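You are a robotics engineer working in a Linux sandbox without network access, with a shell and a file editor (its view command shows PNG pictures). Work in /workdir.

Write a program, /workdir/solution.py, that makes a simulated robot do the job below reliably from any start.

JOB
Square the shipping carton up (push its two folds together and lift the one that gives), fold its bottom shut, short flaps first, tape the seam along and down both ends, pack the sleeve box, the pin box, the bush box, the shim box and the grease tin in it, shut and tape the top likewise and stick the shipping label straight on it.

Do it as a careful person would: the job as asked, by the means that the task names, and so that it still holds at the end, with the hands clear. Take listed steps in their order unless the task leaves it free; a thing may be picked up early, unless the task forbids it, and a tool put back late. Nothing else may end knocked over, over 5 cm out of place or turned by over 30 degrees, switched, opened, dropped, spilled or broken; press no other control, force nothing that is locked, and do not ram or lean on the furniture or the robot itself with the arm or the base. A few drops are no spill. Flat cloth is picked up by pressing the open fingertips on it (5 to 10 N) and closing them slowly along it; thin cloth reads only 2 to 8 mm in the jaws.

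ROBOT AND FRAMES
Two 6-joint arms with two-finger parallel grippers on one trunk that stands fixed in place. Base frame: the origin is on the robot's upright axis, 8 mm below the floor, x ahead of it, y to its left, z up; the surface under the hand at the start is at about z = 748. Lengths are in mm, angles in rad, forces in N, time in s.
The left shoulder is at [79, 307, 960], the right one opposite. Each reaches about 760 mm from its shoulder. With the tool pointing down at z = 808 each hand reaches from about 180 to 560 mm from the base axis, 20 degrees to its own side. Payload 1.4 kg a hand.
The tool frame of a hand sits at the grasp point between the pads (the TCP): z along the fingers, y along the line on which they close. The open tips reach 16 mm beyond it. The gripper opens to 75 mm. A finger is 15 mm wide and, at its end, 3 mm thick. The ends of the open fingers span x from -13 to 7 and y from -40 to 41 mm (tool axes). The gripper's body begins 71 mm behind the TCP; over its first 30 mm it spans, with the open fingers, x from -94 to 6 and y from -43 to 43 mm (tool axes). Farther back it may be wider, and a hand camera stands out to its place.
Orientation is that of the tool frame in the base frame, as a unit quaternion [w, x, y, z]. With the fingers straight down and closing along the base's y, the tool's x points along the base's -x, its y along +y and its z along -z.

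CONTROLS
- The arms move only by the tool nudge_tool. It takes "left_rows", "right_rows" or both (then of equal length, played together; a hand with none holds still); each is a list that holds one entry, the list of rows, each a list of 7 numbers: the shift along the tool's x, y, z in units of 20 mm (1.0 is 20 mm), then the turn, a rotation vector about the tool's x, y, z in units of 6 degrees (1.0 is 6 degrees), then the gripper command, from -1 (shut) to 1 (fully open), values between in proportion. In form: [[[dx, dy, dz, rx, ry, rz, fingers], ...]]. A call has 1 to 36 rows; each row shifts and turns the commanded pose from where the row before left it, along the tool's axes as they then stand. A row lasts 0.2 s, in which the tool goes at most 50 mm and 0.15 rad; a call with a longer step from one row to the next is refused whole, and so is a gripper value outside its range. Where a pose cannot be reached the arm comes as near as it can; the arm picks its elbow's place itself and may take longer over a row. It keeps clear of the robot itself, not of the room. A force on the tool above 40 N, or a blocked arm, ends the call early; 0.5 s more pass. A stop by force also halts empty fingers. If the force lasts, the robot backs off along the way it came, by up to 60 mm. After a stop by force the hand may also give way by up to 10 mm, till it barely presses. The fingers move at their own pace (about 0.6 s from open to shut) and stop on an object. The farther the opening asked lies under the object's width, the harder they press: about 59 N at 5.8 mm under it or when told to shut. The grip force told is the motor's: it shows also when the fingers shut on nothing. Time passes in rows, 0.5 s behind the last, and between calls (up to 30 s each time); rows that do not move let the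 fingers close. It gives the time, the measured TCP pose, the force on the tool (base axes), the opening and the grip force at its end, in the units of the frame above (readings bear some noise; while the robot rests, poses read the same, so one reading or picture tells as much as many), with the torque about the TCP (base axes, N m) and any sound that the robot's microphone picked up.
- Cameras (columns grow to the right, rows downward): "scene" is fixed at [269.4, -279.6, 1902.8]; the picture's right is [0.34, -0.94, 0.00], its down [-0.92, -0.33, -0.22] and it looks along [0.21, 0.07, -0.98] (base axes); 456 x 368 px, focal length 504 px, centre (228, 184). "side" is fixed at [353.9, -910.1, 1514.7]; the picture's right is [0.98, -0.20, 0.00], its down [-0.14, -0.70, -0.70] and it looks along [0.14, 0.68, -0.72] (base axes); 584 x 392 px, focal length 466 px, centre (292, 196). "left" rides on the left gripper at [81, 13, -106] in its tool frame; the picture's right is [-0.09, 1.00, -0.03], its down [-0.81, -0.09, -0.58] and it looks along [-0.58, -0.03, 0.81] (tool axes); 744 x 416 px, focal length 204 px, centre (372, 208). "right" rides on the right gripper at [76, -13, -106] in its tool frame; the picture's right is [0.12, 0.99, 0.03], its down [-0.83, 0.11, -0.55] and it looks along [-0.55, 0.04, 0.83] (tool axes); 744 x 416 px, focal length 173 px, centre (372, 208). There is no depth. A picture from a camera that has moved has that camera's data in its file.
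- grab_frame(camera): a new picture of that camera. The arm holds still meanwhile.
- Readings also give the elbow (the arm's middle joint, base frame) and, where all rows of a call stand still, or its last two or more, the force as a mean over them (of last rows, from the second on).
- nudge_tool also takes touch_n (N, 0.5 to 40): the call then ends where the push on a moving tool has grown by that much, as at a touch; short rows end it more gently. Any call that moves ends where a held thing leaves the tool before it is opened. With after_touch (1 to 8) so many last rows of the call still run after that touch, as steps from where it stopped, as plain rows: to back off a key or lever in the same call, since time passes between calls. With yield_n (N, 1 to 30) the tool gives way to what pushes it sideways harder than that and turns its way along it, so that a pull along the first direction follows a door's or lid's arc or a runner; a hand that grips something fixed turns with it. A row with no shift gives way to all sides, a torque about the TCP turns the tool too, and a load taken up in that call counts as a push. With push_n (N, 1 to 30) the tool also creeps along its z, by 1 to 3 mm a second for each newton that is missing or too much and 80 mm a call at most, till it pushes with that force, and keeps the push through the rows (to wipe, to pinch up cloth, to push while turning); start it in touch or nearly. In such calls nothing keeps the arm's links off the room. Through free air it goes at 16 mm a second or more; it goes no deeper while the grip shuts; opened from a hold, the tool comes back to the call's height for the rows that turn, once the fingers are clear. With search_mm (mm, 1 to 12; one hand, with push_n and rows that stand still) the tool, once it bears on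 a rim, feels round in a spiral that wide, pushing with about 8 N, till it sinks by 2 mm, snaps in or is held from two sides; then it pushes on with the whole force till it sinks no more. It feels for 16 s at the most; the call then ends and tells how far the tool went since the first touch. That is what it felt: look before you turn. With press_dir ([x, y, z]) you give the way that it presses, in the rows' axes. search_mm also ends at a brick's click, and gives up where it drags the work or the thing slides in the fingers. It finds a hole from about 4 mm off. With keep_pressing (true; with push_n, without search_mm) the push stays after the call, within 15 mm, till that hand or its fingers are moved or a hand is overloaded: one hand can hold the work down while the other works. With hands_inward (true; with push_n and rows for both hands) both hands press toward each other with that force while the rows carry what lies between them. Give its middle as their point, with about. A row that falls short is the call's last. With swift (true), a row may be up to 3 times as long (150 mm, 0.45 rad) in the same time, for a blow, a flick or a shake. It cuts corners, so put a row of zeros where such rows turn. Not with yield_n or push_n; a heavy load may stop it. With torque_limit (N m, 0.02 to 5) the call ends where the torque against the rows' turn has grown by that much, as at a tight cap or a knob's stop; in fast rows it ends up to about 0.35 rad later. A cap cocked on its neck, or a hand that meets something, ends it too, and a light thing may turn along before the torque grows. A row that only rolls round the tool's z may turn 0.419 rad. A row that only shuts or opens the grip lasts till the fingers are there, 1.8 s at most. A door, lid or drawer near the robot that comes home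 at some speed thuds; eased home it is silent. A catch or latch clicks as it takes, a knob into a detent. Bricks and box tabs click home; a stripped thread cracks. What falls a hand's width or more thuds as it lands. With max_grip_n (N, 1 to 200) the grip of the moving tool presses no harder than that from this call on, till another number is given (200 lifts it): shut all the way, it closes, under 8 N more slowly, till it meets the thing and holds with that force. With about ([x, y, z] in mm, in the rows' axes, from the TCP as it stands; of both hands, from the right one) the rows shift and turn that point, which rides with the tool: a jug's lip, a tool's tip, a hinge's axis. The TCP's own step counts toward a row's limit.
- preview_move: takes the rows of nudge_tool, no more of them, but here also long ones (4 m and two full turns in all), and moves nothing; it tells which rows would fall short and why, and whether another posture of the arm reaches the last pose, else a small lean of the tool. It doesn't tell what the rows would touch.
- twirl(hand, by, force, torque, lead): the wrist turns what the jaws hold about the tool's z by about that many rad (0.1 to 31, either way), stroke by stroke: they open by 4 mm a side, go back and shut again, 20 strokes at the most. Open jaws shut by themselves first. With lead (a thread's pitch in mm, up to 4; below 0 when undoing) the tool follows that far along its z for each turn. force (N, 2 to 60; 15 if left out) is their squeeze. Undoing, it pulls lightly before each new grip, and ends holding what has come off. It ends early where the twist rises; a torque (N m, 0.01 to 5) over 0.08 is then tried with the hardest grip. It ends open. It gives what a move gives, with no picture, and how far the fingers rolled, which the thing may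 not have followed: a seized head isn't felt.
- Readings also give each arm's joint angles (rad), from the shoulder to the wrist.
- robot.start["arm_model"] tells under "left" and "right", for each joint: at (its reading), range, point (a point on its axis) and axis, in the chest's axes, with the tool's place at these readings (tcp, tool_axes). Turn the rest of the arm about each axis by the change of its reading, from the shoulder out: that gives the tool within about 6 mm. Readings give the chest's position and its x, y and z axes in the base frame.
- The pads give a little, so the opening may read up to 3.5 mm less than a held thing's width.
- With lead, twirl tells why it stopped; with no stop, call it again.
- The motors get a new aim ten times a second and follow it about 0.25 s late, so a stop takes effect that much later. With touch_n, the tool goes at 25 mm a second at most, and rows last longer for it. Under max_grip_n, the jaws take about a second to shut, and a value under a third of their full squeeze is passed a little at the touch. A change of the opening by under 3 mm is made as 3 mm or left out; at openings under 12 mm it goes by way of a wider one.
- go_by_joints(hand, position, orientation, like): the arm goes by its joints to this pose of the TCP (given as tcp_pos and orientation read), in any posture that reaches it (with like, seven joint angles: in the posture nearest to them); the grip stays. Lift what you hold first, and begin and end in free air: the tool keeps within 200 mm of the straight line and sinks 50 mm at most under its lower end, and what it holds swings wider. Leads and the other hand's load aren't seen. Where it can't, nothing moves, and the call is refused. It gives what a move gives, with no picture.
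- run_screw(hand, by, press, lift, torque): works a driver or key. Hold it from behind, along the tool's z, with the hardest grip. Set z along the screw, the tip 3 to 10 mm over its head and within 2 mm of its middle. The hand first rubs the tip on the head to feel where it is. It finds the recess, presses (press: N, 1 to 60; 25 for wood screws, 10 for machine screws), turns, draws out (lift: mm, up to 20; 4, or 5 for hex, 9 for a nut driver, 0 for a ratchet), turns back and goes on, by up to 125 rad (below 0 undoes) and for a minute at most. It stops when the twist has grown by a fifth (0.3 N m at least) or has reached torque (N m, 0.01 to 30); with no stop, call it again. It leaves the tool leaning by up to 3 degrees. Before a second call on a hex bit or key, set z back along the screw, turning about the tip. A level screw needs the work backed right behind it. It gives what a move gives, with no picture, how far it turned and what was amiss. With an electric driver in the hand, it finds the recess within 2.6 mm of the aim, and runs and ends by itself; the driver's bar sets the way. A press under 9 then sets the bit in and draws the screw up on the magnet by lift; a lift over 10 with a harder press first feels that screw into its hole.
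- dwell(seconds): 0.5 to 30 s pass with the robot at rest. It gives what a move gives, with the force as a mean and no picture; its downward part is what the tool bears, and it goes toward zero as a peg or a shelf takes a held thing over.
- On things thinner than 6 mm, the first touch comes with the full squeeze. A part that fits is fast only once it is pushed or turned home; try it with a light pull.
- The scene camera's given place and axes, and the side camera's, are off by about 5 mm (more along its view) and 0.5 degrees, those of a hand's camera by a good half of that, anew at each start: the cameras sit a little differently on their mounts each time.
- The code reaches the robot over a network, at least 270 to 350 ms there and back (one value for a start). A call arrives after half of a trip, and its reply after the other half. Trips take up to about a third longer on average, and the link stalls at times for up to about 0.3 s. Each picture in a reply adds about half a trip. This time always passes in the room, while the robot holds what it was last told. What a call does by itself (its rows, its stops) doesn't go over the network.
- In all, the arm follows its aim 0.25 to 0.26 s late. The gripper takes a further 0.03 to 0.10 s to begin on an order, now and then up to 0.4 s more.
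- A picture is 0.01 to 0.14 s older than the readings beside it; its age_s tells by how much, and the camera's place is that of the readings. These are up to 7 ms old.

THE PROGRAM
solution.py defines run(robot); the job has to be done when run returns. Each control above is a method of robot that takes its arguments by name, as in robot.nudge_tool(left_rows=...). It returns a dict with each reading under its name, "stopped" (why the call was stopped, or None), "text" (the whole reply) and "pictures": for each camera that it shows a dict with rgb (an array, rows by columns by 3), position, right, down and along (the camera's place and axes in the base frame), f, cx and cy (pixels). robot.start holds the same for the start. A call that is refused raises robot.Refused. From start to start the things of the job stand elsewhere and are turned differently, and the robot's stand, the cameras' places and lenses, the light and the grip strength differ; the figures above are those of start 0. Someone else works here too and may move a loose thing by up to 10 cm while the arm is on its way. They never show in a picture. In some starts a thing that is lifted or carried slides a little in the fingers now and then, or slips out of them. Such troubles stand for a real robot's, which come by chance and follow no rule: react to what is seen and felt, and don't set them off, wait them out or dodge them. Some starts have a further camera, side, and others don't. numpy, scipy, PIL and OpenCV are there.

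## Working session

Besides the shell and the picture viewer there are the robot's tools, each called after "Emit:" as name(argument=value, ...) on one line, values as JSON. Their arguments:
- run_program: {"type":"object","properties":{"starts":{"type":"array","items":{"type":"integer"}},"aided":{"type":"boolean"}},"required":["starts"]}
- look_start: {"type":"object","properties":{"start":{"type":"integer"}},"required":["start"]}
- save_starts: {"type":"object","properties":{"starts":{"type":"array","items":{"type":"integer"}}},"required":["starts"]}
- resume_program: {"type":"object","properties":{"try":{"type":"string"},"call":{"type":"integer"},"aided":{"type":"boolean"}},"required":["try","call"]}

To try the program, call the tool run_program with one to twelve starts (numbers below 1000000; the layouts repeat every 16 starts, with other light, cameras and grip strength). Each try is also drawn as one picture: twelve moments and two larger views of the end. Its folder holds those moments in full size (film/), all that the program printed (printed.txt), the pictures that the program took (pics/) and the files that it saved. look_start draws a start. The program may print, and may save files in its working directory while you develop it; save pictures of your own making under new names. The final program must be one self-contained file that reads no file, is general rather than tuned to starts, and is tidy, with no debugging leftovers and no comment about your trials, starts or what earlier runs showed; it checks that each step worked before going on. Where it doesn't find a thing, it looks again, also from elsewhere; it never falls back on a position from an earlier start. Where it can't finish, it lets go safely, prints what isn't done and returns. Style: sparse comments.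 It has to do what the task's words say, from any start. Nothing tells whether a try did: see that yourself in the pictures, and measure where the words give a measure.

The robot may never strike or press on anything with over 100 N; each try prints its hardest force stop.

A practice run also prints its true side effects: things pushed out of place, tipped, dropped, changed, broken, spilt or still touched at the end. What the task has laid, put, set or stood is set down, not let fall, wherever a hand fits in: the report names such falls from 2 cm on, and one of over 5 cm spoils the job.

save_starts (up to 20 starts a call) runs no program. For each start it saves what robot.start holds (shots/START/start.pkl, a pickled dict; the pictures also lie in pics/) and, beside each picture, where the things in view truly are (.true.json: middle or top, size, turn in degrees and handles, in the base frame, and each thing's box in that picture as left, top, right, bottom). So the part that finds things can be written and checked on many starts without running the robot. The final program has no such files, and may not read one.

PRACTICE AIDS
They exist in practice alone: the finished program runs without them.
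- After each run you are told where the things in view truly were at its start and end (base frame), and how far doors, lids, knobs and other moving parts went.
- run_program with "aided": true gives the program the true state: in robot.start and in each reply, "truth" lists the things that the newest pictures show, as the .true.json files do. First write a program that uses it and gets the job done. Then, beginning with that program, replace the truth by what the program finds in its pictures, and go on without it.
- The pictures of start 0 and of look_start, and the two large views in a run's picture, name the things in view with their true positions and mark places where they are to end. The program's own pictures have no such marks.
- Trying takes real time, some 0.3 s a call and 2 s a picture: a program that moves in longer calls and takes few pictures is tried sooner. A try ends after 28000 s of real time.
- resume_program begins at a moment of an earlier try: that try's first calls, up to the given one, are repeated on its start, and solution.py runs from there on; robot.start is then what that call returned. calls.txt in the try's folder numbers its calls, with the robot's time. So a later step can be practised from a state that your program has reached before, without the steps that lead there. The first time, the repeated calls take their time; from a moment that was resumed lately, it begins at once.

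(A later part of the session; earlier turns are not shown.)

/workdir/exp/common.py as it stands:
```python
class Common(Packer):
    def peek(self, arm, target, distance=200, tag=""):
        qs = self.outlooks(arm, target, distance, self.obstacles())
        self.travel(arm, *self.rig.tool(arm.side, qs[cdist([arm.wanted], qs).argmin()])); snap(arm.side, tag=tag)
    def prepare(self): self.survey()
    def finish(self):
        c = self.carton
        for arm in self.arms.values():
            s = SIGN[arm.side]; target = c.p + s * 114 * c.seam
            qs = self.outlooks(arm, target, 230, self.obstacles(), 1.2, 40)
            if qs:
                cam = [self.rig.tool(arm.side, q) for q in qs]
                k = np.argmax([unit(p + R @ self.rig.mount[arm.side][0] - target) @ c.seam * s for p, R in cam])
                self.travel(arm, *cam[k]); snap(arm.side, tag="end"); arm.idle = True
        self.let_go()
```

```bash
cd /workdir && cat src/things.py
```

```text
CARD, LENGTH, WIDTH, FLAP, INSET = 3.7, 220.0, 150.0, 76.4, 3.0
HALF_HEIGHT = (48.1, 44.1, 48.1, 44.1)
CARTON_RIM = BROWN, ROOM


def panels(opening, flaps=np.zeros((2, 4))):
    """Walls and flaps, seen from the front wall's outer middle: x along it, y to the top, z to the back wall."""
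    side = WIDTH * vec(math.cos(opening), 0, math.sin(opening))
    a, b = vec(-LENGTH / 2, 0, CARD), vec(LENGTH / 2, 0, CARD)
    creases = [a, b, b + side, a + side, a]
    bodies = []
    for k, half in enumerate(HALF_HEIGHT):
        run = creases[k + 1] - creases[k]
        along = unit(run)
        out = vec(along[2], 0, -along[0])
        bodies.append(block(creases[k] - half * EY, run, 2 * half * EY, CARD * out))
        for end, angles in zip((-EY, EY), flaps):
            c, s = math.cos(angles[k]), math.sin(angles[k])
            face = s * end + c * out
            bodies.append(block(creases[k] + INSET * along + half * end + CARD / 2 * (out - face),
                                run - 2 * INSET * along, FLAP * (c * end - s * out), CARD * face))
    return np.array(bodies)


def flat_carton(x):
    return vec(x[0], x[1], 0) + panels(2 * DEG) @ turn(x[2] * EZ).T


def on_flap(hinge, angle, radius, off):
    (_, middle, out), c, s = hinge, math.cos(angle * DEG), math.sin(angle * DEG)
    return middle + radius * (c * EZ - s * out) + (CARD / 2 + off) * (s * EZ + c * out)


class Carton:
    """Its middle and axes (as in panels), its opening and its flaps: bottom, top by front, right, back, left."""

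    def __init__(self, p, R, opening=2):
        self.p, self.R, self.opening, self.flaps = p, R, opening * DEG, np.zeros((2, 4))

    def bodies(self, opening=None, flaps=None):
        own = panels(self.opening if opening is None else opening, self.flaps if flaps is None else flaps)
        return self.p + (own - own[::3].mean((0, 1))) @ self.R.T

    def solid(self):
        bodies = self.bodies()
        return np.insert(np.linspace(bodies[:, :4:2], bodies[:, 4::2], 7).reshape(-1, 3), 3, 4, axis=1)

    def origin(self):
        return self.bodies()[0].mean(0) - CARD / 2 * self.R[:, 2]

    @property
    def lying(self):
        return abs(self.R[2, 1]) < 0.5

    @property
    def upper(self):
        return int(self.R[2, 1] > 0)

    @property
    def seam(self):
        """The long direction, to the right."""
        return self.R[:, 0] * np.sign(-self.R[1, 0])

    @property
    def ahead(self):
        return cross(EZ, self.seam)

    def placed(self, x, y, heading, table, tip=0):
        """The same carton, tipped away (degrees) and set down elsewhere."""
        other = copy.copy(self)
        other.R = turn(self.turn_to(heading) * EZ) @ turn(-tip * DEG * self.seam) @ self.R
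        other.p = vec(x, y, table + self.p[2] - other.bodies()[..., 2].min())
        return other

    def opened(self, degrees):
        other = copy.copy(self)
        other.opening = degrees * DEG
        other.p = self.p + self.origin() - other.origin()
        return other

    def turn_to(self, heading):
        return wrap(heading * DEG - math.atan2(self.ahead[1], self.ahead[0]))

    def hinge(self, toward):
        """The number of the upper flap that faces this way, its crease's point nearest the middle, and its normal."""
        walls = self.bodies()[::3]
        k = int(np.argmax((walls[:, 1] - walls[:, 0]) @ toward))
        out = unit(walls[k, 1] - walls[k, 0])
        return k, self.p + (walls[k].mean(0) - self.p) @ out * out + HALF_HEIGHT[k] * EZ, out

    def reveals(self, view, points):
        """Which points inside show through the open top, even where its flaps lean in."""
        mouth = points + (view.p - points) * (self.p[2] + 120 - points[..., 2:]) / (view.p - points)[..., 2:]
        return (np.abs((mouth - self.p) @ self.R[:, ::2]) < (75, 50)).all(-1)

    def check_flap(self, views, number):
        """Takes an upper flap to stand as far up as the views show card beyond the carton's outline."""
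        beyond, flaps = [~view.mask(self.bodies()) for view in views], self.flaps.copy()
        for angle in np.arange(flaps[self.upper, number], -0.1, -0.3)[2:]:
            flaps[self.upper, number] = angle
            flap = self.bodies(flaps=flaps)[3 * number + 1 + self.upper]
            colours = np.concatenate([view.colours[view.mask([flap]) & part] for view, part in zip(views, beyond)])
            if np.count_nonzero(colours & BROWN) > 0.65 * np.count_nonzero(colours & (BROWN | ROOM | PALE)) + 40:
                self.flaps = flaps.copy()

    def cover(self, views, places, yaw=0.0):
        """From 1 where the views show card wherever the carton would be, with its middle at these places, to -1."""
        points = 0.92 * (self.solid()[:, :3] - self.p) @ turn(yaw * EZ).T
        found = evidence(views, places[..., None, :] + points, *CARTON_RIM, 2)
        return found.sum(-1) / (np.abs(found).sum(-1) + 10)

    def seek(self, views, reach=160):
        grid, yaws = level_grid(self.p, reach, 10), np.arange(-36, 37, 6) * DEG
        scores = np.array([self.cover(views, grid, yaw) for yaw in yaws])
        best = np.unravel_index(scores.argmax(), scores.shape)
        self.p, self.R = grid[best[1:]], turn(yaws[best[0]] * EZ) @ self.R

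    def track(self, views, opening=0.05, flaps=0.0):
        def shape(x):
            bodies = (self.bodies(x[3], x[4:].reshape(2, 4)) - self.p) @ turn(x[2] * EZ).T
            return bodies + (x[0], x[1], -bodies[..., 2].min())

        guess = np.r_[self.p[:2], 0, self.opening, self.flaps.ravel()]
        spread = np.r_[15, 15, 0.15, opening, np.ravel(flaps + 0 * self.flaps)] + 1e-3
        x, seen = fit(views, shape, guess, spread, CARTON_RIM, (20, 14, 9, 6, 4, 2.5, 2.5))
        self.p = shape(x)[::3].mean((0, 1)) + views[0].rig.table * EZ
        self.R, self.opening, self.flaps = turn(x[2] * EZ) @ self.R, x[3], x[4:].reshape(2, 4)
        return seen


def cuboid(x, y, z):
    low, high = np.transpose([x, y, z])
    return low + CORNERS * (high - low)


def cylinder(x, y, radius, z):
    angles = np.arange(20) * math.pi / 10
    return np.array([(x + radius * math.cos(a), y + radius * math.sin(a), end) for a in angles for end in z])


class Thing:
    """A rigid thing on the table. Its shape is what the arms keep off, its looks are what the cameras find."""

    grip, cell, ground, scale, guesses, astray, awkward_holds = 200, 5, TABLE | BROWN, 1.0, 1, False, None
    shaded = backdrop = 0

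    def bodies(self):
        return self.p + self.scale * np.array(self.shape) @ self.R.T

    def solid(self):
        return placed(self.balls, self.p, self.R)

    def moved(self, p, R):
        other = copy.copy(self)
        other.p, other.R = p, R
        return other

    def held(self, hold, opening, up=0):
        return self.p + self.R @ hold[0] + up * EZ, self.R @ hold[1], opening

    def field(self, views, points):
        return evidence(views, points, self.colour, self.ground, 2)

    def aspects(self):
        return [self.looks]

    def best_fit(self, views, shape, *settings):
        return max((fit(views, functools.partial(shape, looks), *settings) for looks in self.aspects()),
                   key=lambda found: found[1])

    def seat(self, view, p, R, hold):
        """How the thing sits between the fingers of the tool at this pose."""
        def slid(x):
            axes = hold[1] @ turn(x[2] * EY)
            return hold[0] + axes @ (x[0], 0, x[1]), axes

        def shape(looks, x):
            point, axes = slid(x)
            return [p - view.rig.table * EZ + (self.scale * body - point) @ axes @ R.T for body in looks]

        rim = self.colour | self.shaded & ~self.backdrop, self.ground | ROOM | PALE
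        x, seen = self.best_fit([view], shape, (0, 0, 0), (6, 6, self.play), rim, (25, 18, 12, 7, 4, 3))
        note("  seat", x / (1, 1, DEG), round(seen, 2))
        slide = np.abs(x) / (1, 1, DEG)
        return slid(x) if seen > 0.3 + np.linalg.norm(slide) / 45 and (slide > (3, 4, 2.5)).any() else hold

    def top(self):
        low, high = self.looks[0].min(0), self.looks[0].max(0)
        return self.p + self.scale / 2 * (low + high + level_grid(EZ, 0.7, 0.14) * (high - low)) @ self.R.T

    def seek(self, views, centre, reach, allowed, yaws):
        """Takes the likeliest place within reach of a point, and tells how well it matches."""
        table = views[0].rig.table
        grid = level_grid(vec(*centre[:2], table + self.level), reach, self.cell)
        score, x, y, yaw = match(self.field(views, grid), grid, [self.scale * body for body in self.looks],
                                 yaws * DEG, allowed(grid))
        self.p, self.R = vec(x, y, table), turn(yaw * EZ)
        return score

    def track(self, views, growth=0.0):
        """Refines the place by the outline, and tells which share of that is seen."""
        def shape(looks, x):
            return [vec(x[0], x[1], 0) + x[3] * body @ (turn(x[2] * EZ) @ self.R).T for body in looks]

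        x, seen = self.best_fit(views, shape, (*self.p[:2], 0, self.scale), (8, 8, 0.13, growth + 1e-4),
                                (self.colour | self.shaded, self.ground), (14, 10, 7, 5, 3.5, 2.5))
        self.p, self.R = vec(x[0], x[1], views[0].rig.table), turn(x[2] * EZ) @ self.R
        self.scale = np.clip(x[3], 0.91, 1.09)
        return seen - 2 * abs(x[3] - self.scale)


class Bench(Thing):
    """The table, with the wall to its left."""

    name, colour, ground, level, cell, yaws = "table", TABLE, ROOM | DARK | PALE, 0, 15, range(-20, 21, 2)
    looks = [cuboid((-350, 350), (-700, 700), (-25, 0))]
    shape = looks + [cuboid((-1000, 350), (900, 1000), (0, 900))]

    def inland(self, points):
        return ((350, 700) - np.abs((points - self.p) @ self.R)[..., :2]).min(-1)


class Leaflet(Thing):
    name, colour, ground, level, cell, yaws = "leaflet", PALE, ROOM, 8, 10, range(-130, -49, 4)
    looks = [block(vec(-213, 0, 0), 426 * EX, vec(0, 152, 264), vec(0, 2.6, -1.5))]
    shape = looks + [cuboid((-213, 213), (25, 400), (0, 40))]


class Label(Thing):
    """The label on its feeder; it stands out toward -y."""

    name, colour, ground, level, cell, yaws = "label", PALE, ROOM | BROWN | DARK, 75, 4, range(-150, -29, 6)
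    looks = [cuboid((-38, 38), (-57, 57), (75, 75.5))]
    shape = [cuboid((-60, 60), (-33, 85), (0, 75)), cuboid((-38, 38), (-57, -30), (73, 77))]

    def field(self, views, points):
        return (super().field(views, points) + evidence(views, points - 65 * EZ, DARK, TABLE | BROWN | PALE, 0.5)) / 2


ROLLER, HANDLE = vec(141.5, -50.5, 29), vec(-50, -17.5, 24)


class Gun(Thing):
    name, colour, level, yaws, guesses, weight = "tape gun", RED | ORANGE | YELLOW, 29, range(-180, 180, 6), 6, 4.1
    shaded, width, wide, play, holds = BROWN, 22, 60, 6 * DEG, ((20, -180, -32), (42, 180, 32))
    looks = [cuboid((-153, -27), (-28, -7), (10, 48)), cylinder(35, 7, 55, (4, 54)),
             block(vec(76, 43, 5), vec(66, -76, 0), vec(0.4, 0.3, 0), 48 * EZ)]
    shape = ([cuboid((-153, -18), (-29, -6), (0, 48)), cuboid((80, 154), (-62, -17), (0, 55))]
             + [vec(35, 7, 0) + cuboid((-55, 55), (-23, 23), (0, 57)) @ turn(a * DEG * EZ).T for a in (0, 45, 90, 135)])
    balls = np.vstack([np.linspace((-140, -17, 29, 22), (-30, -17, 29, 22), 5),
                       [(*point, 18)
                        for point in cylinder(35, 7, 38, (19, 40)).reshape(10, 4, 3)[:, :2].reshape(-1, 3)],
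                       [(x, y, z, 10) for x, y in ((141.5, -50.5), (122, -34), (100, -25)) for z in (12, 29, 46)]])

    def track(self, views, *doubts):
        seen = super().track(views, *doubts)
        handle = self.p + np.linspace((-145, -17.5, 29), (-60, -17.5, 29), 12) @ self.R.T
        return seen * (1 + evidence(views, handle, RED | ORANGE, YELLOW | self.ground).mean()) / 2

    @staticmethod
    def hold(tilt, heading, lean=0):
        return HANDLE, hand(EX, 20, lean, 180) if heading > 0 else hand(EX, tilt, lean)


class Item(Thing):
    grip, level, cell, play, holds = 15, 15, 3, DEG, ((-20, -180, -14), (48, 180, 14))
    backdrop, awkward_holds = BROWN | GREY, ((-25, -180, -22), (58, 180, 22))

    def __init__(self, name, size, hue, weight):
        self.name, self.usual_size, self.hue, self.weight = name, vec(*size), hue, weight
        self.round, self.shaded = size[0] == size[1], BROWN if hue & (YELLOW | ORANGE) else GREY * (hue == PALE)
        self.colour, (self.yaws, self.guesses) = hue | PALE, ([0], 1) if self.round else (range(0, 180, 9), 4)
        self.shape = [(CORNERS - (0.5, 0.5, 0)) * size]
        self.looks = [cylinder(0, 0, size[0] / 2, (0, size[2]))] if self.round else self.shape

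    @property
    def size(self):
        return self.scale * self.usual_size

    @property
    def width(self):
        return self.size[1]

    @property
    def wide(self):
        return min(75, self.width + 22)

    @property
    def balls(self):
        radius = self.size[2] / 2
        grid = [np.linspace(-1, 1, 2 + int(length / 30)) * (length / 2 - 0.7 * radius) for length in self.size[:2]]
        return np.array([(x, y, radius, radius) for x in grid[0] for y in grid[1]])

    def aspects(self):
        """The whole, and the top alone: shaded sides may pass for the table."""
        return self.looks, [self.looks[0] * (1, 1, 0.02) + 0.98 * self.usual_size[2] * EZ]

    def field(self, views, points):
        body = evidence(views, points, self.colour, YELLOW | ORANGE | RED | BLUE | self.ground, 1.5)
        weight = np.maximum(body + 0.3, 0.01)
        tinted = cv2.blur(weight * evidence(views, points, self.hue, PALE), (15, 15)) / cv2.blur(weight, (15, 15))
        usual = 0.85 if self.round or self.hue == PALE else -0.15
        return np.minimum(body, 2.2 - 3 * np.abs(tinted - usual))

    def hold(self, tilt, heading, lean=0, offset=0):
        ahead = level(heading if self.round else 180 * (heading > 0))
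        R = hand(ahead, tilt, lean)
        point = (self.size[2] - 6 - abs(lean) / 5) * EZ + offset * (self.size[0] - self.size[1]) / 3.3 * ahead
        return point - R @ vec(-1, 0, 8), R


def goods():
    return [Item("shim box", (60, 44, 26), BLUE, 0.7), Item("grease tin", (50, 50, 30), RED | ORANGE, 0.7),
            Item("sleeve box", (86, 52, 28), YELLOW, 2.0), Item("pin box", (86, 44, 28), ORANGE | RED, 2.0),
            Item("bush box", (66, 52, 32), PALE, 2.0)]
```

```bash
cd /workdir && cat src/sight.py
```

```text
MIDDLE = vec(520, -170, 0)


class Observer(Planner):
    def __init__(self, robot):
        super().__init__(robot)
        self.bench, self.leaflet, self.label, self.gun, self.items = Bench(), Leaflet(), Label(), Gun(), goods()
        self.standing, self.carton = [], None

    def obstacles(self, *without):
        without += self.left.load, self.right.load
        return [body for thing in self.standing if thing not in without for body in thing.bodies()]

    def loose(self):
        return [thing for thing in (self.gun, *self.items)
                if thing in self.standing and thing not in (self.left.load, self.right.load)]

    def view(self, camera):
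        """A new picture. Things in whose place it shows bare table have gone astray."""
        view = View(self.rig, camera, self.robot.grab_frame(camera=camera)["pictures"][camera], self.arms[camera].gap)
        for thing in self.loose():
            thing.astray |= evidence([view], thing.top(), thing.colour, TABLE).mean() < -0.55
        return view

    def look_for_strays(self):
        for thing in self.loose():
            if thing.astray:
                note("ASTRAY", thing.name)
                self.locate(thing)

    def outlooks(self, arm, target, distance, blocks, slant=0.5, count=60):
        """Free postures from which the arm's camera looks down at the target, past the fingers."""
        seat, axes = self.rig.mount[arm.side]
        clearance, chance, found = self.judge(arm, blocks), np.random.default_rng(0), []
        for _ in range(150 * count):
            sight = unit(vec(*chance.normal(0, slant, 2), -1))
            R = frame(sight, chance.normal(size=3)) @ turn(vec(-0.33, 0, 0) + chance.normal(0, 0.06, 3)) @ axes.T
            eye = target - distance * chance.uniform(0.85, 1.2) * sight
            q = self.rig.posture(arm.side, eye - R @ seat, R, exact=False)
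            if margin(q) > 0.12 and clearance(q) > 30:
                found.append(q)
                if len(found) == count:
                    break
        return found

    def view_from(self, arm, q, blocks=None):
        self.travel(arm, *self.rig.tool(arm.side, q), blocks=blocks)
        arm.idle = True
        return self.view(arm.side)

    def look_at(self, target, distance):
        """Two views of the target, by both hands where they can."""
        views = []
        for arm in (self.right, self.left) * 2:
            wanted = len(views) < 2 and not arm.load
            choices = wanted and self.outlooks(arm, target, distance, self.obstacles(), count=15)
            if choices:
                apart = 1.8 * any(view.name == arm.side for view in views)
                views.append(self.view_from(arm, choices[np.abs(cdist([arm.wanted], choices) - apart).argmin()]))
        return views or self.sweep()

    def sweep(self):
        """Pictures of the whole table from high up."""
        if self.standing:
            self.withdraw(self.left, self.right)
        views = []
        for turned, tilt in ((-1, 20), (0, 8), (1, 20)):
            headings = {"left": 33 * turned - 16, "right": 40 * turned - 3}
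            self.swing(**{side: (vec(60, -300 * SIGN[side], 1000 + 2 * tilt) + 290 * level(heading),
                                 hand(level(0.6 * heading), tilt), 0) for side, heading in headings.items()})
            views += [self.view(side) for side in SIGN]
        self.left.idle = self.right.idle = True
        return views

    def calibrate(self):
        """Looks at the flat carton from many postures, and learns from its outline where the hands truly are."""
        rig, views = self.rig, self.sweep()
        for side in SIGN:
            rig.learn_tints([view for view in views if view.name == side])
        grid = level_grid(MIDDLE + rig.table * EZ, 600, 10)
        _, *flat = match(evidence(views, grid, *CARTON_RIM), grid, flat_carton((0, 0, 0)), np.arange(-175, 0, 5) * DEG)
        prior, reaches = (rig.state, rig.weight), (30, 30, 25, 20, 12, 8, 5, 3, 2.5, 2.5)
        flat, seen = fit(views, flat_carton, flat, (30, 30, 0.1), CARTON_RIM, reaches, True)
        if seen < 0.4:
            raise Failure("the flat carton is not to be seen")
        self.find(self.bench, views, reach=1100)
        self.find(self.leaflet, views)
        blocks = [*(self.bench.bodies() + 90 * EZ), *(self.leaflet.bodies() - 30 * EX)]
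        middle = flat_carton(flat).mean((0, 1)) + rig.table * EZ
        for arm in (self.right, self.left):
            choices = np.array(self.outlooks(arm, middle, 330, blocks, 0.6, 150))
            picked = [choices[0]]
            while len(picked) < 10:
                picked.append(choices[cdist(choices, picked, w=(9, 2, 1, 1, 1, 0.4)).min(1).argmax()])
            while picked:
                views.append(self.view_from(arm, picked.pop(cdist([arm.wanted], picked).argmin()), blocks))
            self.withdraw(arm)
        rig.state, rig.weight = prior
        flat, seen = fit(views, flat_carton, flat, (30, 30, 0.1), CARTON_RIM, reaches, True)
        note("flat", flat / (1, 1, DEG), round(seen, 2), round(rig.table, 1))
        R = turn(flat[2] * EZ)
        self.carton = Carton(vec(*flat[:2], rig.table) + R @ vec(75, 0, 6.3), R)
        return views

    def survey(self):
        prior = self.rig.state, self.rig.weight
        for _ in range(3):
            self.rig.state, self.rig.weight = prior
            views = self.calibrate()
            latest = copy.copy(self.carton)
            stayed = latest.track(views[-2:])
            note("stayed", round(stayed, 2), latest.p - self.carton.p)
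            if stayed > 0.5 and np.linalg.norm(latest.p - self.carton.p) < 5:
                break
        self.standing.append(self.carton)
        self.find(self.bench, views, reach=1100)
        for thing in (self.leaflet, self.label, self.gun, *self.items):
            if not self.find(thing, views):
                self.locate(thing)

    def find(self, thing, views, centre=MIDDLE, reach=700):
        def allowed(grid):
            if thing is self.bench:
                return True
            balls = np.c_[grid.reshape(-1, 3)[:, :2], np.full((grid.size // 3, 2), (self.rig.table + 13, 12))]
            free = Room(self.obstacles(thing)).distances(balls).reshape(grid.shape[:2]) > 0
            return free & (self.bench.inland(grid) > 0)

        guesses = []
        for yaws in np.array_split(thing.yaws, thing.guesses):
            guess = copy.copy(thing)
            guess.scale = 1.0
            guesses.append((guess.seek(views, centre, reach, allowed, yaws),
                            guess.track(views, 0.04 * (thing in self.items)), guess))
        if len(guesses) > 4: note("  guesses", np.round([g[:2] for g in guesses], 2).tolist())
        score, seen, best = max(guesses, key=lambda guess: sum(guess[:2]))
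        vars(thing).update(vars(best), astray=False)
        note(" ", thing.name, vec(*thing.p[:2], turn_of(thing.R)[2] / DEG), f"{score:.2f} {seen:.2f} {thing.scale:.3f}")
        found = score > 0.15 and seen > 0.28 or thing is self.bench
        if found and thing not in self.standing:
            self.standing.append(thing)
        return found

    def locate(self, thing):
        """Looks for a thing round its last place, and then over the whole table."""
        last = thing.p
        for distance, reach in ((260, 140), (380, 300)):
            if self.find(thing, self.look_at(last, distance), last, reach):
                return
        if not self.find(thing, self.sweep()):
            raise Failure(f"the {thing.name} is not to be found")

    def watch(self, *others, **doubts):
        """Finds the carton in the state that it should have, or in one of the others."""
        for distance in (330, 420):
            views = self.look_at(self.carton.p, distance)
            guesses = [copy.copy(carton) for carton in (self.carton, self.carton, *others)]
            for guess in guesses[1:]:
                guess.seek(views)
            seen = [guess.track(views, **doubts) + 0.04 * (guess is guesses[0]) for guess in guesses]
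            best = guesses[np.argmax(seen)]
            note("watch", best.p, (best.p - self.carton.p)[:2], round(turn_of(best.R @ self.carton.R.T)[2] / DEG, 1), round(best.opening / DEG, 1), (best.flaps[best.upper] / DEG).round(), np.round(seen, 2).tolist(), ang("w"))
            if max(seen) > 0.45:
                vars(self.carton).update(vars(best))
                return views
        raise Failure("the carton is not to be made out")
```

```bash
cd /workdir && grep -n "def " src/job.py && sed -n '/def pack/,/def tape/p' src/job.py | head -150
```

```text
1:def roller_at(point, pull, lean, hold):
8:def roller_edge(hold):
12:def attempts(done, complaint, count=4):
27:    def drag(self, way, yaw):
33:        def pose(t, heading, tilt, across):
50:    def square(self):
58:    def lay_ready(self):
60:        def wish(x, y, yaw):
70:    def push_over(self):
78:        def pin(along, tilt, lean):
81:        def scoop(angle, across, lean, heading, roll):
87:        def plan(*style):
96:        def arc(start, end):
122:    def pin_down(self, pose, inward, flat):
126:        def press(pose):
154:    def tip_up(self, x, y, heading):
170:        def pose(angle, style, opening, back=0):
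177:        def plan(*style):
210:    def shift(self, x, y, heading, within=21):
220:    def lay_over(self):
231:    def clasp(self, stages, squeeze, low, high):
238:        def hands(k, style, off=0, force=squeeze):
246:        def plan(*style):
269:    def true_up(self):
273:        def corner(opening):
277:        def fork(s, radius, force, tilt, lean, roll):
282:        def hands(style, radius, force=0):
285:        def plan(*style):
305:    def bend(self, poses, first, last, force):
326:    def crease(self, toward, goal, force, slope, low, high, aid=None):
335:        def plough(style, side):
343:        def pose(style, side, angle, off=0, force=0, span=0):
352:        def plan(*style):
362:        def touch(*sides):
394:    def hold_down(self, number, angle, helpers):
403:        def plan(*style):
416:    def bar(self, up, along=-52, across=-3, tilt=-15, heading=-6):
421:    def fold_short_flaps(self):
425:    def fold_long_flaps(self):
430:    def make_room(self, step):
437:    def shut(self):
438:        def folded():
450:    def pack(self):
460:    def stow(self, item, along, height):
466:        def way_in(opening, hold, sway, swing):
471:        def entry(tilt, flip, offset, sway, swing):
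504:    def tape(self):
515:        def roller(along, up, lean, push=NO_PUSH):
518:        def straddle(up, along, heading, tilt, opening=50):
522:        def steady(up, along, across, heading, tilt, roll):
526:        def plan(*style):
535:        def tell(tag):
539:        def roll(along, up, lean, push):
599:    def take_gun(self, gun):
604:    def stick(self, label):
610:        def grasp(along, tilt, lean, roll):
613:        def pinch(back, up, opening, *style):
616:        def lay(angle, opening, back, _, *style):
620:        def dab(along, up, heading, tilt, roll):
623:        def plan(*style):
631:        def press(along):
675:    def stick_label(self):
678:    def lay_out(self):
689:    def stand_up(self, turned=0):
695:    def turn_for_tape(self):
699:    def seal(self, gun, put_away):
714:    def seal_bottom(self):
717:    def seal_top(self):
720:    def turn_over(self):
731:    def return_gun(self, gun):
    def pack(self):
        shim, tin, sleeve, pin, bush = self.items
        floor, gap = 2 * CARD, (LENGTH - bush.size[0] - tin.size[0] - shim.size[0]) / 4
        for item, side in ((sleeve, -1), (pin, 1)):
            self.stow(item, side * (item.size[0] / 2 + 7), floor)
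        for item, side in ((tin, 0), (bush, -1), (shim, 1)):
            self.stow(item, side * (item.size[0] / 2 + tin.size[0] / 2 + gap), floor + pin.size[2])
        self.watch(flaps=[[0], [0.15]])

    @persistent
    def stow(self, item, along, height):
        """Sets the item on the carton's middle line."""
        carton, right = self.carton, self.right
        blocks = carton.bodies()
        goal = item.moved(vec(*carton.p[:2], self.rig.table + height) + along * carton.seam, frame(EZ, carton.seam))

        def way_in(opening, hold, sway, swing):
            return [goal.moved(goal.p + sway * (up > 40) * carton.seam,
                               turn(swing * DEG * max(0, up - 40) / 140 * carton.seam) @ goal.R).held(hold, opening, up)
                    for up in (195 - height, 110, 70, 40, 0)]

        def entry(tilt, flip, offset, sway, swing):
            yield 1 - abs(offset) / 2
            yield (LENGTH / 2 - abs(along + sway) - item.size[0] / 2 - 3) / 8
            for pose in way_in(item.width + 8, item.hold(tilt, 180 * (flip > 0), 0, offset), sway, swing):
                yield blocks, {"right": pose}

        tilt, flip, offset, *style = self.arrange(entry, (-20 if item.round else 8, -1, -1, -12, 0), (30, 1, 1, 12, 16),
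                                                  f"pack the {item.name}", least=-0.4)
        hold = functools.partial(item.hold, tilt, offset=offset)
        self.fetch(item, hold, (-180, 180))
        right.hold = hold(180 * (flip > 0))
        self.travel(right, *way_in(0, right.hold, *style)[0])
        self.check_hold(right)
        try:
            self.settle(right, within=2.5)
            self.go(right, *way_in(0, right.hold, *style)[:4], speed=70, rest=1)
            self.settle(right, within=2)
            self.put(right, goal, item.width + 8)
        except Missed:
            note("SLIPPED in the carton")
            right.unload()
        self.standing.remove(item)
        way_out = way_in(right.opening, right.hold, *style)[2::-1]
        self.go(right, *[pose for pose in way_out if pose[0][2] > right.aim[0][2] - 5], speed=100)
        right.idle = True
        view, top, latest = self.view("right"), goal.top(), copy.copy(carton)
        shown = evidence([view], top, item.colour, BROWN)[carton.reveals(view, top)]
        note("  packed", len(shown), round(shown.sum()))
        if shown.sum() < -0.5 * len(shown) - 5:
            raise Missed(f"the {item.name} is not in the carton")
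        if latest.track([view]) < 0.3 or np.linalg.norm(latest.p - carton.p) > 7:
            self.watch(flaps=[[0], [0.1]])

    def tape(self):
```

```bash
cd /workdir && cat src/vision.py
```

```text
VIEW_SLACK = [0.8] * 3 + [0.004] * 3
CORNERS = np.array([[i, j, k] for i in (0, 1) for j in (0, 1) for k in (0, 1)], float)
FINGER_CORNERS = np.array([(7, 3, 14), (-3, 0, 14), (-50, 0, -38), (-50, 0, -70), (7, 0, -70), (0, 30, -58)])
BROWN, TABLE, ROOM, PALE, DARK, YELLOW, ORANGE, RED, BLUE, GREY = (1 << k for k in range(10))


def block(origin, a, b, c):
    return origin + CORNERS @ np.array([a, b, c])


def camera_pose(picture):
    U, _, V = np.linalg.svd(np.array([picture["right"], picture["down"], picture["along"]]).T)
    return vec(*picture["position"]), U @ V


def median(tints):
    return complex(np.median(tints.real), np.median(tints.imag))


def cluster(values, centre, radii=(0.18, 0.12, 0.08, 0.06)):
    for radius in radii:
        near = values[np.abs(values - centre) < radius]
        if len(near) > 100:
            centre = median(near)
    return centre


class Rig:
    """Estimates of the joints' offsets, the seats and tints of the cameras, and the table's height."""

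    PART = {"left": slice(0, 17), "right": slice(17, 34)}

    def __init__(self, start):
        self.mount, self.tints = {}, {}
        for side in SIGN:
            p, R = forward(side, np.delete(start[side + "_joint angles"], 2))
            eye, axes = camera_pose(start["pictures"][side])
            self.mount[side] = R.T @ (eye - p), R.T @ axes
        arm = [0.02, 0.03, 0.04, 0.06, 0.03, 0.035, 3, 3, 4, 0.005, 0.005, 0.005, 4, 3, 3, 0.005, 0.006]
        trunk = np.zeros((5, 35))
        trunk[:, 12:17] = trunk[:, 29:34] = np.diag([12, 5, 5, 0.01, 0.025])
        self.state = np.r_[np.zeros(34), 740.0]
        self.weight = np.linalg.inv(np.diag(vec(*arm, *arm, 8) ** 2) + trunk.T @ trunk)

    @property
    def table(self):
        return self.state[-1]

    def tool(self, side, q, state=None, weight=None):
        """Where the tool truly is at these joint readings."""
        x = (self.state if state is None else state)[self.PART[side]]
        p, R = forward(side, q + x[:6] + GEAR_GIVE * (gravity(side, q) if weight is None else weight))
        lean, foot = turn([x[15], x[16], 0]), vec(60, 0, 900)
        return foot + x[12:15] + lean @ (p - foot), lean @ R

    def forearm(self, side, q):
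        x = self.state[self.PART[side]]
        lean, foot = turn([x[15], x[16], 0]), vec(60, 0, 900)
        return placed(arm_balls(side, q + x[:6])[7:-1], foot + x[12:15] - lean @ foot, lean)

    def posture(self, side, p, R, exact=True):
        """The joint readings at which the tool truly has this pose."""
        x = self.state[self.PART[side]]
        lean, foot = turn([x[15], x[16], 0]), vec(60, 0, 900)
        q = inverse(side, foot + lean.T @ (p - foot - x[12:15]), lean.T @ R) - x[:6]
        return q - GEAR_GIVE * gravity(side, q) if exact else q

    def learn_tints(self, views):
        tint, light = np.array([v.tint for v in views]), np.array([v.light for v in views])
        white = cluster(tint[light > np.percentile(light, 96)], 0.01 - 0.06j)
        top = vec(560, -170, self.table) + level_grid(0, 500, 5) * (0.4, 1, 0)
        shown = np.concatenate([view.tints_of(top) for view in views])
        warm, cold = shown[shown.real > white.real + 0.06], shown[shown.real < white.real]
        self.tints[views[0].name] = white, cluster(warm, white + 0.18 - 0.29j), cluster(cold, median(cold))

    def eye(self, view, state):
        x = state[self.PART[view.name]]
        p, R = self.tool(view.name, view.joints, state, view.weight)
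        seat, axes = self.mount[view.name]
        return p + R @ (seat + x[6:9]), R @ turn(x[9:12]) @ axes


class View:
    """A picture from a hand's camera."""

    def __init__(self, rig, name, picture, opening):
        self.rig, self.name, self.opening = rig, name, opening
        self.f, self.centre = picture["f"], vec(picture["cx"] - 0.5, picture["cy"] - 0.5)
        self.rgb = cv2.GaussianBlur(np.asarray(picture["rgb"], np.float32), (0, 0), 0.7)
        red, green, blue = np.moveaxis(np.log(self.rgb + 6), 2, 0)
        self.tint, self.light = red - green + 1j * (blue - green), self.rgb.mean(2)
        (seat, axes), (eye, sight) = rig.mount[name], camera_pose(picture)
        R = sight @ axes.T
        self.joints = inverse(name, eye - R @ seat, R)
        self.weight = gravity(name, self.joints)
        self.p, self.R = rig.eye(self, rig.state)

    def mask(self, bodies):
        filled = np.zeros(self.light.shape, np.uint8)
        for body in bodies:
            cv2.fillConvexPoly(filled, cv2.convexHull(np.rint(self.project(body)).astype(np.int32)), 1)
        return filled > 0

    def past_hand(self):
        (p, R), finger = self.rig.tool(self.name, self.joints), FINGER_CORNERS + self.opening / 2 * EY
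        parts = finger, finger * (1, -1, 1), block(vec(-97, -43, -95), 100 * EX, 86 * EY, 28 * EZ)
        return ~self.mask(p + part @ R.T for part in parts)

    def tints_of(self, points):
        pixels = self.project(points)
        index = tuple(np.rint(pixels[self.shows(pixels)]).astype(int).T[::-1])
        return self.tint[index][self.past_hand()[index] * self.light[index] > 30]

    def colours(self):
        """The colours that each pixel may have, as bits."""
        white, card, table = self.rig.tints[self.name]
        step, tint = abs(card - white), self.tint - white
        hue, strength, lit = np.angle(tint, deg=True), np.abs(tint) / min(step, 0.18 + step / 2), self.light > 22
        green = (np.abs(self.tint - table) < np.minimum(0.36 * step, np.abs(tint))) & lit
        usual = np.median(self.light[green] if green.mean() > 0.02 else self.light)
        shaded = np.minimum(np.abs(tint - 1.15 * (card - white) - 0.7 * (table - white)),
                            np.abs(tint - 1.55 * (card - white)))
        brown = (np.abs(self.tint - card) < 0.5 * step) | (shaded < 0.4 * step) & (self.light < 0.8 * usual)
        cream = (strength > 0.85) & (self.light > 1.25 * usual) & (np.angle(tint / (card - white)) < -0.2)
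        grey = (strength < 0.42) & (self.light > 0.6 * usual) & ~green
        tests = [brown & lit, green, (tint.real < -0.33 * step) & lit | green, grey & (self.light > usual),
                 (strength < 0.8) & (self.light < 0.75 * usual) & ~green,
                 (np.abs(hue + 84) < 19) & ((strength > 1.55) | cream), (np.abs(hue + 44) < 25) & (strength > 1.7),
                 (np.abs(hue + 1) < 32) & (strength > 1.2) & ~brown, (np.abs(hue - 135) < 27) & (strength > 1), grey]
        return sum(test.astype(np.uint16) << k for k, test in enumerate(tests)) * self.past_hand()

    def colours_at(self, pixels):
        index = np.clip(np.rint(pixels), 0, np.array(self.light.shape[::-1]) - 1).astype(int)
        return self.colours[index[..., 1], index[..., 0]] * self.shows(pixels, 0)

    def project(self, points):
        d = (points - self.p) @ self.R
        return d[..., :2] / np.maximum(d[..., 2:], 5) * self.f + self.centre

    def shows(self, pixels, border=2):
        return ((pixels >= border) & (pixels < np.array(self.rgb.shape[1::-1]) - 1 - border)).all(-1)

    def sample(self, pixels):
        pixels = pixels.astype(np.float32)
        return cv2.remap(self.rgb, pixels[..., 0], pixels[..., 1], cv2.INTER_LINEAR, borderMode=cv2.BORDER_CONSTANT)


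def level_grid(centre, reach, cell):
    steps = np.arange(-(reach // cell), reach // cell + 1) * cell
    return centre + steps[None, :, None] * EX + steps[:, None, None] * EY


def evidence(views, points, inside, outside, doubt=1):
    """From 1 where the views show these points in one kind of colour, to -1 for the other."""
    colours = np.array([view.colours_at(view.project(points)) for view in views])
    pro = (colours & inside > 0).sum(0)
    contra = doubt * ((colours & outside > 0) & (colours & inside == 0)).sum(0)
    return ((pro - contra) / (pro + contra + 0.3)).astype(np.float32)


def match(field, grid, bodies, yaws, allowed=True):
    """The score, place and yaw at which the bodies' footprint stands out best from a field on a level grid."""
    cell = grid[0, 1, 0] - grid[0, 0, 0]
    half = int(max(np.linalg.norm(body[:, :2], axis=1).max() for body in bodies) / cell) + 5
    results = []
    for yaw in yaws:
        inner = np.zeros((2 * half + 1,) * 2, np.uint8)
        for body in bodies:
            corners = np.rint((body @ turn(yaw * EZ).T)[:, :2] / cell + half)
            cv2.fillConvexPoly(inner, cv2.convexHull(corners.astype(np.int32)), 1)
        ring = cv2.dilate(inner, np.ones((7, 7), np.uint8)) - inner
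        scores = cv2.filter2D(field, -1, (2 * inner / inner.sum() - ring / ring.sum()) / 3,
                              borderType=cv2.BORDER_CONSTANT)
        best = np.unravel_index(np.where(allowed, scores, -1).argmax(), scores.shape)
        results.append((scores[best], *grid[best][:2], yaw))
    return max(results)


def outline(view, bodies, spacing=5):
    """Points on the common outline of convex bodies: two corners, the share between them and the normal."""
    found, hulls, first = [], [], 0
    for body in bodies:
        pixels = view.project(body)
        depth = (body - view.p) @ view.R[:, 2]
        a = cv2.convexHull(pixels.astype(np.float32), returnPoints=False)[:, 0]
        b = np.roll(a, -1)
        length = np.linalg.norm(pixels[b] - pixels[a], axis=1) + 1e-9
        normals = (pixels[b] - pixels[a])[:, ::-1] * (1, -1) / length[:, None]
        hulls.append((normals, (normals * pixels[a]).sum(1)))
        for i, j, count, normal in zip(a, b, np.minimum(length / spacing + 0.5, 40).astype(int), normals):
            if min(depth[i], depth[j]) > 5:
                found += [(first + i, first + j, (k + 0.5) / count, *normal) for k in range(count)]
        first += len(body)
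    found = np.array(found).reshape(-1, 5)
    pixels = view.project(between(np.vstack(bodies), found)) + vec(0.05, 5)[:, None, None] * found[:, 3:]
    keep = view.shows(pixels[0], 3)
    for normals, distances in hulls:
        keep &= (pixels @ normals.T - distances).max(2).min(0) > 0
    return found[keep]


def between(corners, marks):
    a, b = corners[..., marks[:, 0].astype(int), :], corners[..., marks[:, 1].astype(int), :]
    return a + marks[:, 2:3] * (b - a)


def find_edges(view, pixels, normals, reach, rim):
    """How far along each normal the nearest fitting edge lies, and whether there is one."""
    steps = np.arange(-math.ceil(reach) - 3, math.ceil(reach) + 3.1, 0.5)
    lines = pixels[:, None] + steps[:, None] * normals[:, None]
    colours, kinds = view.sample(lines), view.colours_at(lines)
    inner, outer = colours[:, :-12], colours[:, 12:]
    slope = ((colours[:, 4:-8] - colours[:, 8:-4]) * (inner - outer)).sum(2)
    slope /= np.linalg.norm(inner - outer, axis=2) + 1
    peak = (kinds[:, 1:-13] & rim[0] > 0) & (kinds[:, 13:-1] & rim[1] > 0) & (kinds[:, 13:-1] & rim[0] == 0)
    peak &= (slope[:, 1:-1] >= slope[:, :-2]) & (slope[:, 1:-1] > slope[:, 2:])
    best = (peak * slope[:, 1:-1] / (1 + (steps[7:-7] / reach) ** 2)).argmax(1)
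    rows = np.arange(len(pixels))
    before, top, after = (slope[rows, best + k] for k in range(3))
    return steps[best + 7] + 0.25 * (before - after) / np.minimum(before - 2 * top + after, -1e-3), peak[rows, best]


def fit(views, shape, guess, spread, rim, reaches, learn=False):
    """Fits the parameters of a shape, and with learn the rig's, to its outline; gives them and the share seen."""
    rig, guess = views[0].rig, np.asarray(guess, float)
    size, fixed = len(guess), len(rig.state)
    start = np.r_[rig.state, guess, np.zeros(6 * len(views))]
    prior = np.diag(np.r_[np.full(fixed, 1e-3), spread, VIEW_SLACK * len(views)] ** -2.0)
    if learn:
        prior[:fixed, :fixed] = rig.weight
    x, own = start.copy(), slice(fixed, fixed + size)
    for reach in reaches:
        table = x[fixed - 1] * EZ
        bodies = [body + table for body in shape(x[own])]
        corners = np.vstack(bodies)
        motion = np.array([0 * corners + EZ] + [(np.vstack(shape(x[own] + d)) + table - corners) / 1e-4
                                                for d in 1e-4 * np.eye(size)])
        systems, seen, expected = [], 0, 1
        for k, view in enumerate(views):
            free = fixed + size + 6 * k + np.arange(6)
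            part = np.arange(fixed)[rig.PART[view.name] if learn else slice(0)]
            p, R = rig.eye(view, x)
            nudged = [rig.eye(view, x[:fixed] + 1e-5 * (np.arange(fixed) == i)) for i in part]
            twists = np.reshape([np.r_[p2 - p, (R2 @ R.T)[(2, 0, 1), (1, 2, 0)]] for p2, R2 in nudged], (-1, 6)) / 1e-5
            view.p, view.R = p + x[free[:3]], turn(x[free[3:]]) @ R
            marks = outline(view, bodies)
            if not len(marks):
                continue
            pixels = view.project(between(corners, marks))
            sides = view.colours_at(pixels + vec(-3, 3)[:, None, None] * marks[:, 3:])
            expected += 0.2 * len(marks) + 0.8 * (sides & (rim[0] | rim[1]) > 0).all(0).sum()
            miss, found = find_edges(view, pixels, marks[:, 3:], reach, rim)
            marks, miss = marks[found], miss[found]
            seen += np.sum(np.abs(miss) < 1.2)
            arm = between(corners, marks) - view.p
            d = arm @ view.R
            pull = np.c_[marks[:, 3:], -(marks[:, 3:] * d[:, :2]).sum(1) / d[:, 2]] * view.f / d[:, 2:] @ view.R.T
            by_eye = -np.c_[pull, np.cross(arm, pull)]
            J = np.c_[by_eye @ twists.T, (between(motion, marks) * pull).sum(2).T, by_eye]
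            systems.append((np.r_[part, fixed - 1:fixed + size, free], J, miss))
        step = np.zeros(len(x))
        for scale in (reach, reach / 2, reach / 4, reach / 5):
            H, g = prior.copy(), prior @ (start - x)
            for index, J, miss in systems:
                weight = 1 / (1 + ((miss - J @ step[index]) / scale) ** 2) / max(0.7, reach / 5) ** 2
                H[np.ix_(index, index)] += J.T * weight @ J
                g[index] += J.T @ (weight * miss)
            step = np.linalg.solve(H, g)
        x += step
    if learn:
        rig.state, rig.weight = x[:fixed], np.linalg.inv(np.linalg.inv(H)[:fixed, :fixed])
    for view in views:
        view.p, view.R = rig.eye(view, rig.state)
    return x[own], seen / expected
```

```bash
cd /workdir && tail -40 runs/123_start250/log.txt | cut -c1-220; ls runs/123_start250/d | tail -22; cat exp/retry.py; cat tools/common.py
```

```text
  put [-0.8 -0.2  1.5]
take the grease tin [-8.6] 1.0 
  hover 0.9 [1.1 1.8 0. ]
  down [-1.8 -0.8 -1.1]
  took -0.9 [ 0.1 -1.7 -1.3] [ 8.6 -3.7 15. ] tilt 0
  seat [-1.6 -0.  -0. ] 0.67
  put [-1.4  0.4  0.8]
  packed 81 50
pack the bush box [ 8.  -1.  -0.5 12.   7.3] 0.63 
move the bush box [ -20.    86.4    0.   -10.  -184.4  138.5  179.8] 0.87 
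  hover 0.94 [-3.1  2.7  0. ]
  down [-1.7 -0.6 -1.4]
  took -0.1 [-2.   1.2 -4.2] [ 9.3  7.1 16.6] tilt 1
  seat [-1.6  0.6  1.4] 0.88
  put [ 0.9 -2.   1.3]
take the bush box [16.1] 0.92 
  hover 0.98 [ 2.8 -1.6  0. ]
  down [-3.9 -3.8 -2.4]
  took -0.1 [-0.7 -4.7 -4.1] [ -9.3 -12.7  20. ] tilt 0
  seat [6.  7.  0.1] 0.59
  put [-2.1 -0.2  2.6]
  packed 0 0
pack the shim box [ 8.   0.1 -0.8  0.1 12.2] 0.22 0.22 6r ball[35, 0, -127]@[439, -302, 930] | 0.62 0 value | 1.33 2r J4
move the shim box [  48.   -71.2   -0.1 -139.3 -143.2  -46.8  -95.1] 0.85 
  hover 0.9 [-3.   1.3  0. ]
  down [-0.8 -0.9 -2.8]
  took 0.3 [-1.6  0.7 -5.2] [-3.1  9.9 16.1] tilt 1
  seat [ 4.4 -1.  -1.1] 0.65
  put [ 2.3 -1.1  0.8]
take the shim box [0.] 0.92 
  hover 0.89 [ 3.4 -2.3  0. ]
  down [ -8.1  -5.3 -10.5]
  took 0.6 [-2.7 -2.   0. ] [-7.8  2.7 18.6] tilt 1
STOP 601 stopped in row 8 (right hand): the held thing left the tool; the commanded pose is now the measured one
MISSED the shim box has slipped out of the fingers
  shim box [501.  112.7 126.2] -0.07 0.27 0.997
  shim box [683.  -33.2 160.9] 0.25 0.08 0.998
  shim box [992.5  16.2  91.4] 0.12 0.04 0.995
FAIL pack ['pack:2068', 'repeat:1368', 'recover:1523', 'locate:1342'] Failure('the shim box is not to be found')
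== fail call 625 t 1353 (thud)
0490_left.pkl
0499_right.pkl
0509_right.pkl
0518_right.pkl
0520_left.pkl
0527_left.pkl
0537_right.pkl
0549_right.pkl
0565_right.pkl
0568_left.pkl
0582_left.pkl
0590_right.pkl
0607_right.pkl
0610_left.pkl
0612_right.pkl
0614_left.pkl
0618_left.pkl
0619_right.pkl
0621_left.pkl
0622_right.pkl
0624_left.pkl
0625_right.pkl
class Job(Common):
    once = 0
    def raise_gun(self, arm):
        super().raise_gun(arm)
        self.once += 1
        if self.once == 1:
            self.put(arm, self.gun, self.gun.wide)
            self.anchor()
            raise Missed("test")
STEPS = "prepare lay_out square stand_up shut seal_bottom".split()
exec(open('/workdir/src/base.py').read());exec(open('/workdir/src/motion.py').read());exec(open('/workdir/src/vision.py').read());exec(open('/workdir/src/plan.py').read())
import glob,pickle,sys,json,time,os
np.set_printoptions(precision=1,suppress=True,linewidth=200)
exec('T=3.7\n'+'def frame_of'+open('/workdir/tools/fit0.py').read().split('def frame_of')[1].split('if __name__')[0])
note=print
class Bot: pass
def start(i):
    b=Bot();b.last=pickle.load(open(f'/workdir/shots/{i}/start.pkl','rb'));b.joints=lambda s:np.delete(vec(*b.last[s+'_joint angles']),2)
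    b.truth=list({t['name']:t for f in glob.glob(f'/workdir/shots/{i}/pics/*.true.json') for t in json.load(open(f))['things']}.values())
    return b
def overlay(views,bodies,out='/workdir/v/m.png',cols=2,sc=1):
    ims=[]
    for v in views:
        o=cv2.resize(np.clip(v.rgb[:,:,::-1],0,255).astype(np.uint8),None,fx=sc,fy=sc)
        m=outline(v,bodies)
        for x in v.project(between(np.vstack(bodies),m)): cv2.circle(o,tuple(np.round((x+.5)*sc-.5).astype(int)),1,(255,0,0),-1)
        ims.append(o)
    h=max(i.shape[0] for i in ims);w=max(i.shape[1] for i in ims)
    ims=[np.pad(i,((0,h-i.shape[0]),(0,w-i.shape[1]),(0,0))) for i in ims]
    while len(ims)%cols: ims.append(np.zeros_like(ims[0]))
    cv2.imwrite(out,np.vstack([np.hstack(ims[i:i+cols]) for i in range(0,len(ims),cols)]))
import re
for _f in ('things','sight','handle','job'):
    if os.path.exists(f'/workdir/src/{_f}.py'): exec(open(f'/workdir/src/{_f}.py').read())
def rundir(run):
    run=str(run)
    return sorted(glob.glob('/workdir/runs/*'),key=lambda s:int(os.path.basename(s).split('_')[0]))[-1] if run=='last' else glob.glob('/workdir/runs/%03d_*%s'%(int(run.split(':')[0]),'start'+run.split(':')[1] if ':' in run else ''))[0]
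def load(run,pat='.'):
    out=[];gaps=[]
    if os.path.exists(rundir(run)+'/trace.pkl'):
        h=open(rundir(run)+'/trace.pkl','rb')
        while True:
            try: gaps.append(pickle.load(h)[:2])
            except EOFError: break
    for f in sorted(glob.glob(rundir(run)+'/d/*.pkl')):
        if not re.search(pat,os.path.basename(f)): continue
        r=pickle.load(open(f,'rb'));rig=object.__new__(Rig);vars(rig).update(r['rig']);rig.tints=dict(getattr(rig,'tints',dict.fromkeys(Rig.PART,(0.01-0.06j,0.2-0.34j,-0.24-0.23j))))
        cam=next(iter(r['pictures']));v=View(rig,cam,r['pictures'][cam],([0]+[a[cam][3] for n,a in gaps if n<=int(os.path.basename(f)[:4]) and cam in a])[-1]);v.truth={t['name']:t for t in r['truth']};v.rig=rig;v.file=os.path.basename(f)[:-4];out.append(v)
    return out
def tile(ims,cols,out='/workdir/v/m.png',gamma=0.7):
    ims=[(255*(np.clip(i[:,:,::-1],0,255)/255)**gamma).astype(np.uint8) for i in ims]
    h=max(i.shape[0] for i in ims);w=max(i.shape[1] for i in ims)
    ims=[np.pad(i,((0,h-i.shape[0]),(0,w-i.shape[1]),(0,0))) for i in ims]
    while len(ims)%cols: ims.append(np.zeros_like(ims[0]))
    cv2.imwrite(out,np.vstack([np.hstack(ims[i:i+cols]) for i in range(0,len(ims),cols)]))
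def ortho(v,o,R,x0,x1,y0,y1,sc,grid=20):
    X,Y=np.meshgrid(np.arange(x0,x1,1/sc),np.arange(y1,y0,-1/sc))
    im=v.sample(v.project(o+X[...,None]*R[:,0]+Y[...,None]*R[:,1])).astype(np.uint8)
    for x in range(-400,400,grid):
        for y in range(-400,400,grid): cv2.circle(im,(int((x-x0)*sc),int((y1-y)*sc)),2 if x%100==0 and y%100==0 else 1,(255,255,255) if x%100==0 or y==0 else (0,0,255),-1)
    return im
def unpack(o, memo):
    if isinstance(o, dict) and "__cls__" in o:
        if id(o) not in memo:
            memo[id(o)] = x = object.__new__(globals().get(o["__cls__"],Bot))
            vars(x).update({k: unpack(v, memo) for k, v in o.items() if k != "__cls__"})
        return memo[id(o)]
    if isinstance(o, dict): return {k: unpack(v, memo) for k, v in o.items()}
    if isinstance(o, (list, tuple)): return type(o)(unpack(v, memo) for v in o)
    return o
def state(run,mark):
    n,truth,d=pickle.load(open(f'{rundir(run)}/mark_{mark}.pkl','rb'));return n,truth,unpack(d,{})

def paint(v):
    im=np.zeros(v.rgb.shape)
    for bit,c in ((ROOM,(0,70,70)),(DARK,(60,0,60)),(TABLE,(0,150,0)),(BROWN,(130,80,30)),(PALE,(255,255,255)),(YELLOW,(255,255,0)),(ORANGE,(255,130,0)),(RED,(255,0,0)),(BLUE,(0,0,255))): im[v.colours&bit>0]=c
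    im[v.colours&(ORANGE|RED)==ORANGE|RED]=(255,0,255);im[v.colours&(ORANGE|YELLOW)==ORANGE|YELLOW]=(0,255,255)
    return im
def true_flat(T):
    t = T["shipping carton inside"];u = turn(t["yaw"] * DEG * EZ) @ EX
    return vec(*t["top"]) + 42 * np.cross(EZ, u) - 78.7 * EZ, t["yaw"]
def gauge(J,T):
    """errors of J's things against the truth, after a rigid fit"""
    names={'label':'shipping label','tape gun':'red tape gun'}
    P=[(t,T[names.get(t.name,t.name)]) for t in J.standing if t is not J.carton and names.get(t.name,t.name) in T]
    a=np.array([complex(*(t.p+97*t.R[:,1]*(t.name=='leaflet'))[:2]) for t,_ in P]+[complex(*J.carton.origin()[:2])]);b=np.array([complex(*u['centre'][:2]) for _,u in P]+[complex(*true_flat(T)[0][:2])])
    w=np.abs(a-b)<40;r=((a-a[w].mean()).conj()*(b-b[w].mean()))[w].sum();r/=abs(r)
    e=(a-a[w].mean())*r+b[w].mean()-b
    return ' '.join(f"{t.name[:3]} {abs(x):.0f}/{0 if 'tin' in t.name else wrap(turn_of(t.R)[2]/DEG+np.angle(r,deg=True)-u['yaw'],360 if 'gun' in t.name else 180):.0f}"+(f"/{t.size[0]-u['size'][0]:.1f}" if hasattr(t,'size') else '') for (t,u),x in zip(P,e))+f' car {abs(e[-1]):.0f}'

def finalview(a,n,rig,gap=0):
    f=glob.glob(f'{rundir(a)}/pics/{n}_*.png')[0];pic=json.load(open(f[:-3]+'json'));pic['rgb']=cv2.imread(f)[:,:,::-1]
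    return View(rig,f[:-4].split('_')[-1],pic,gap)
```

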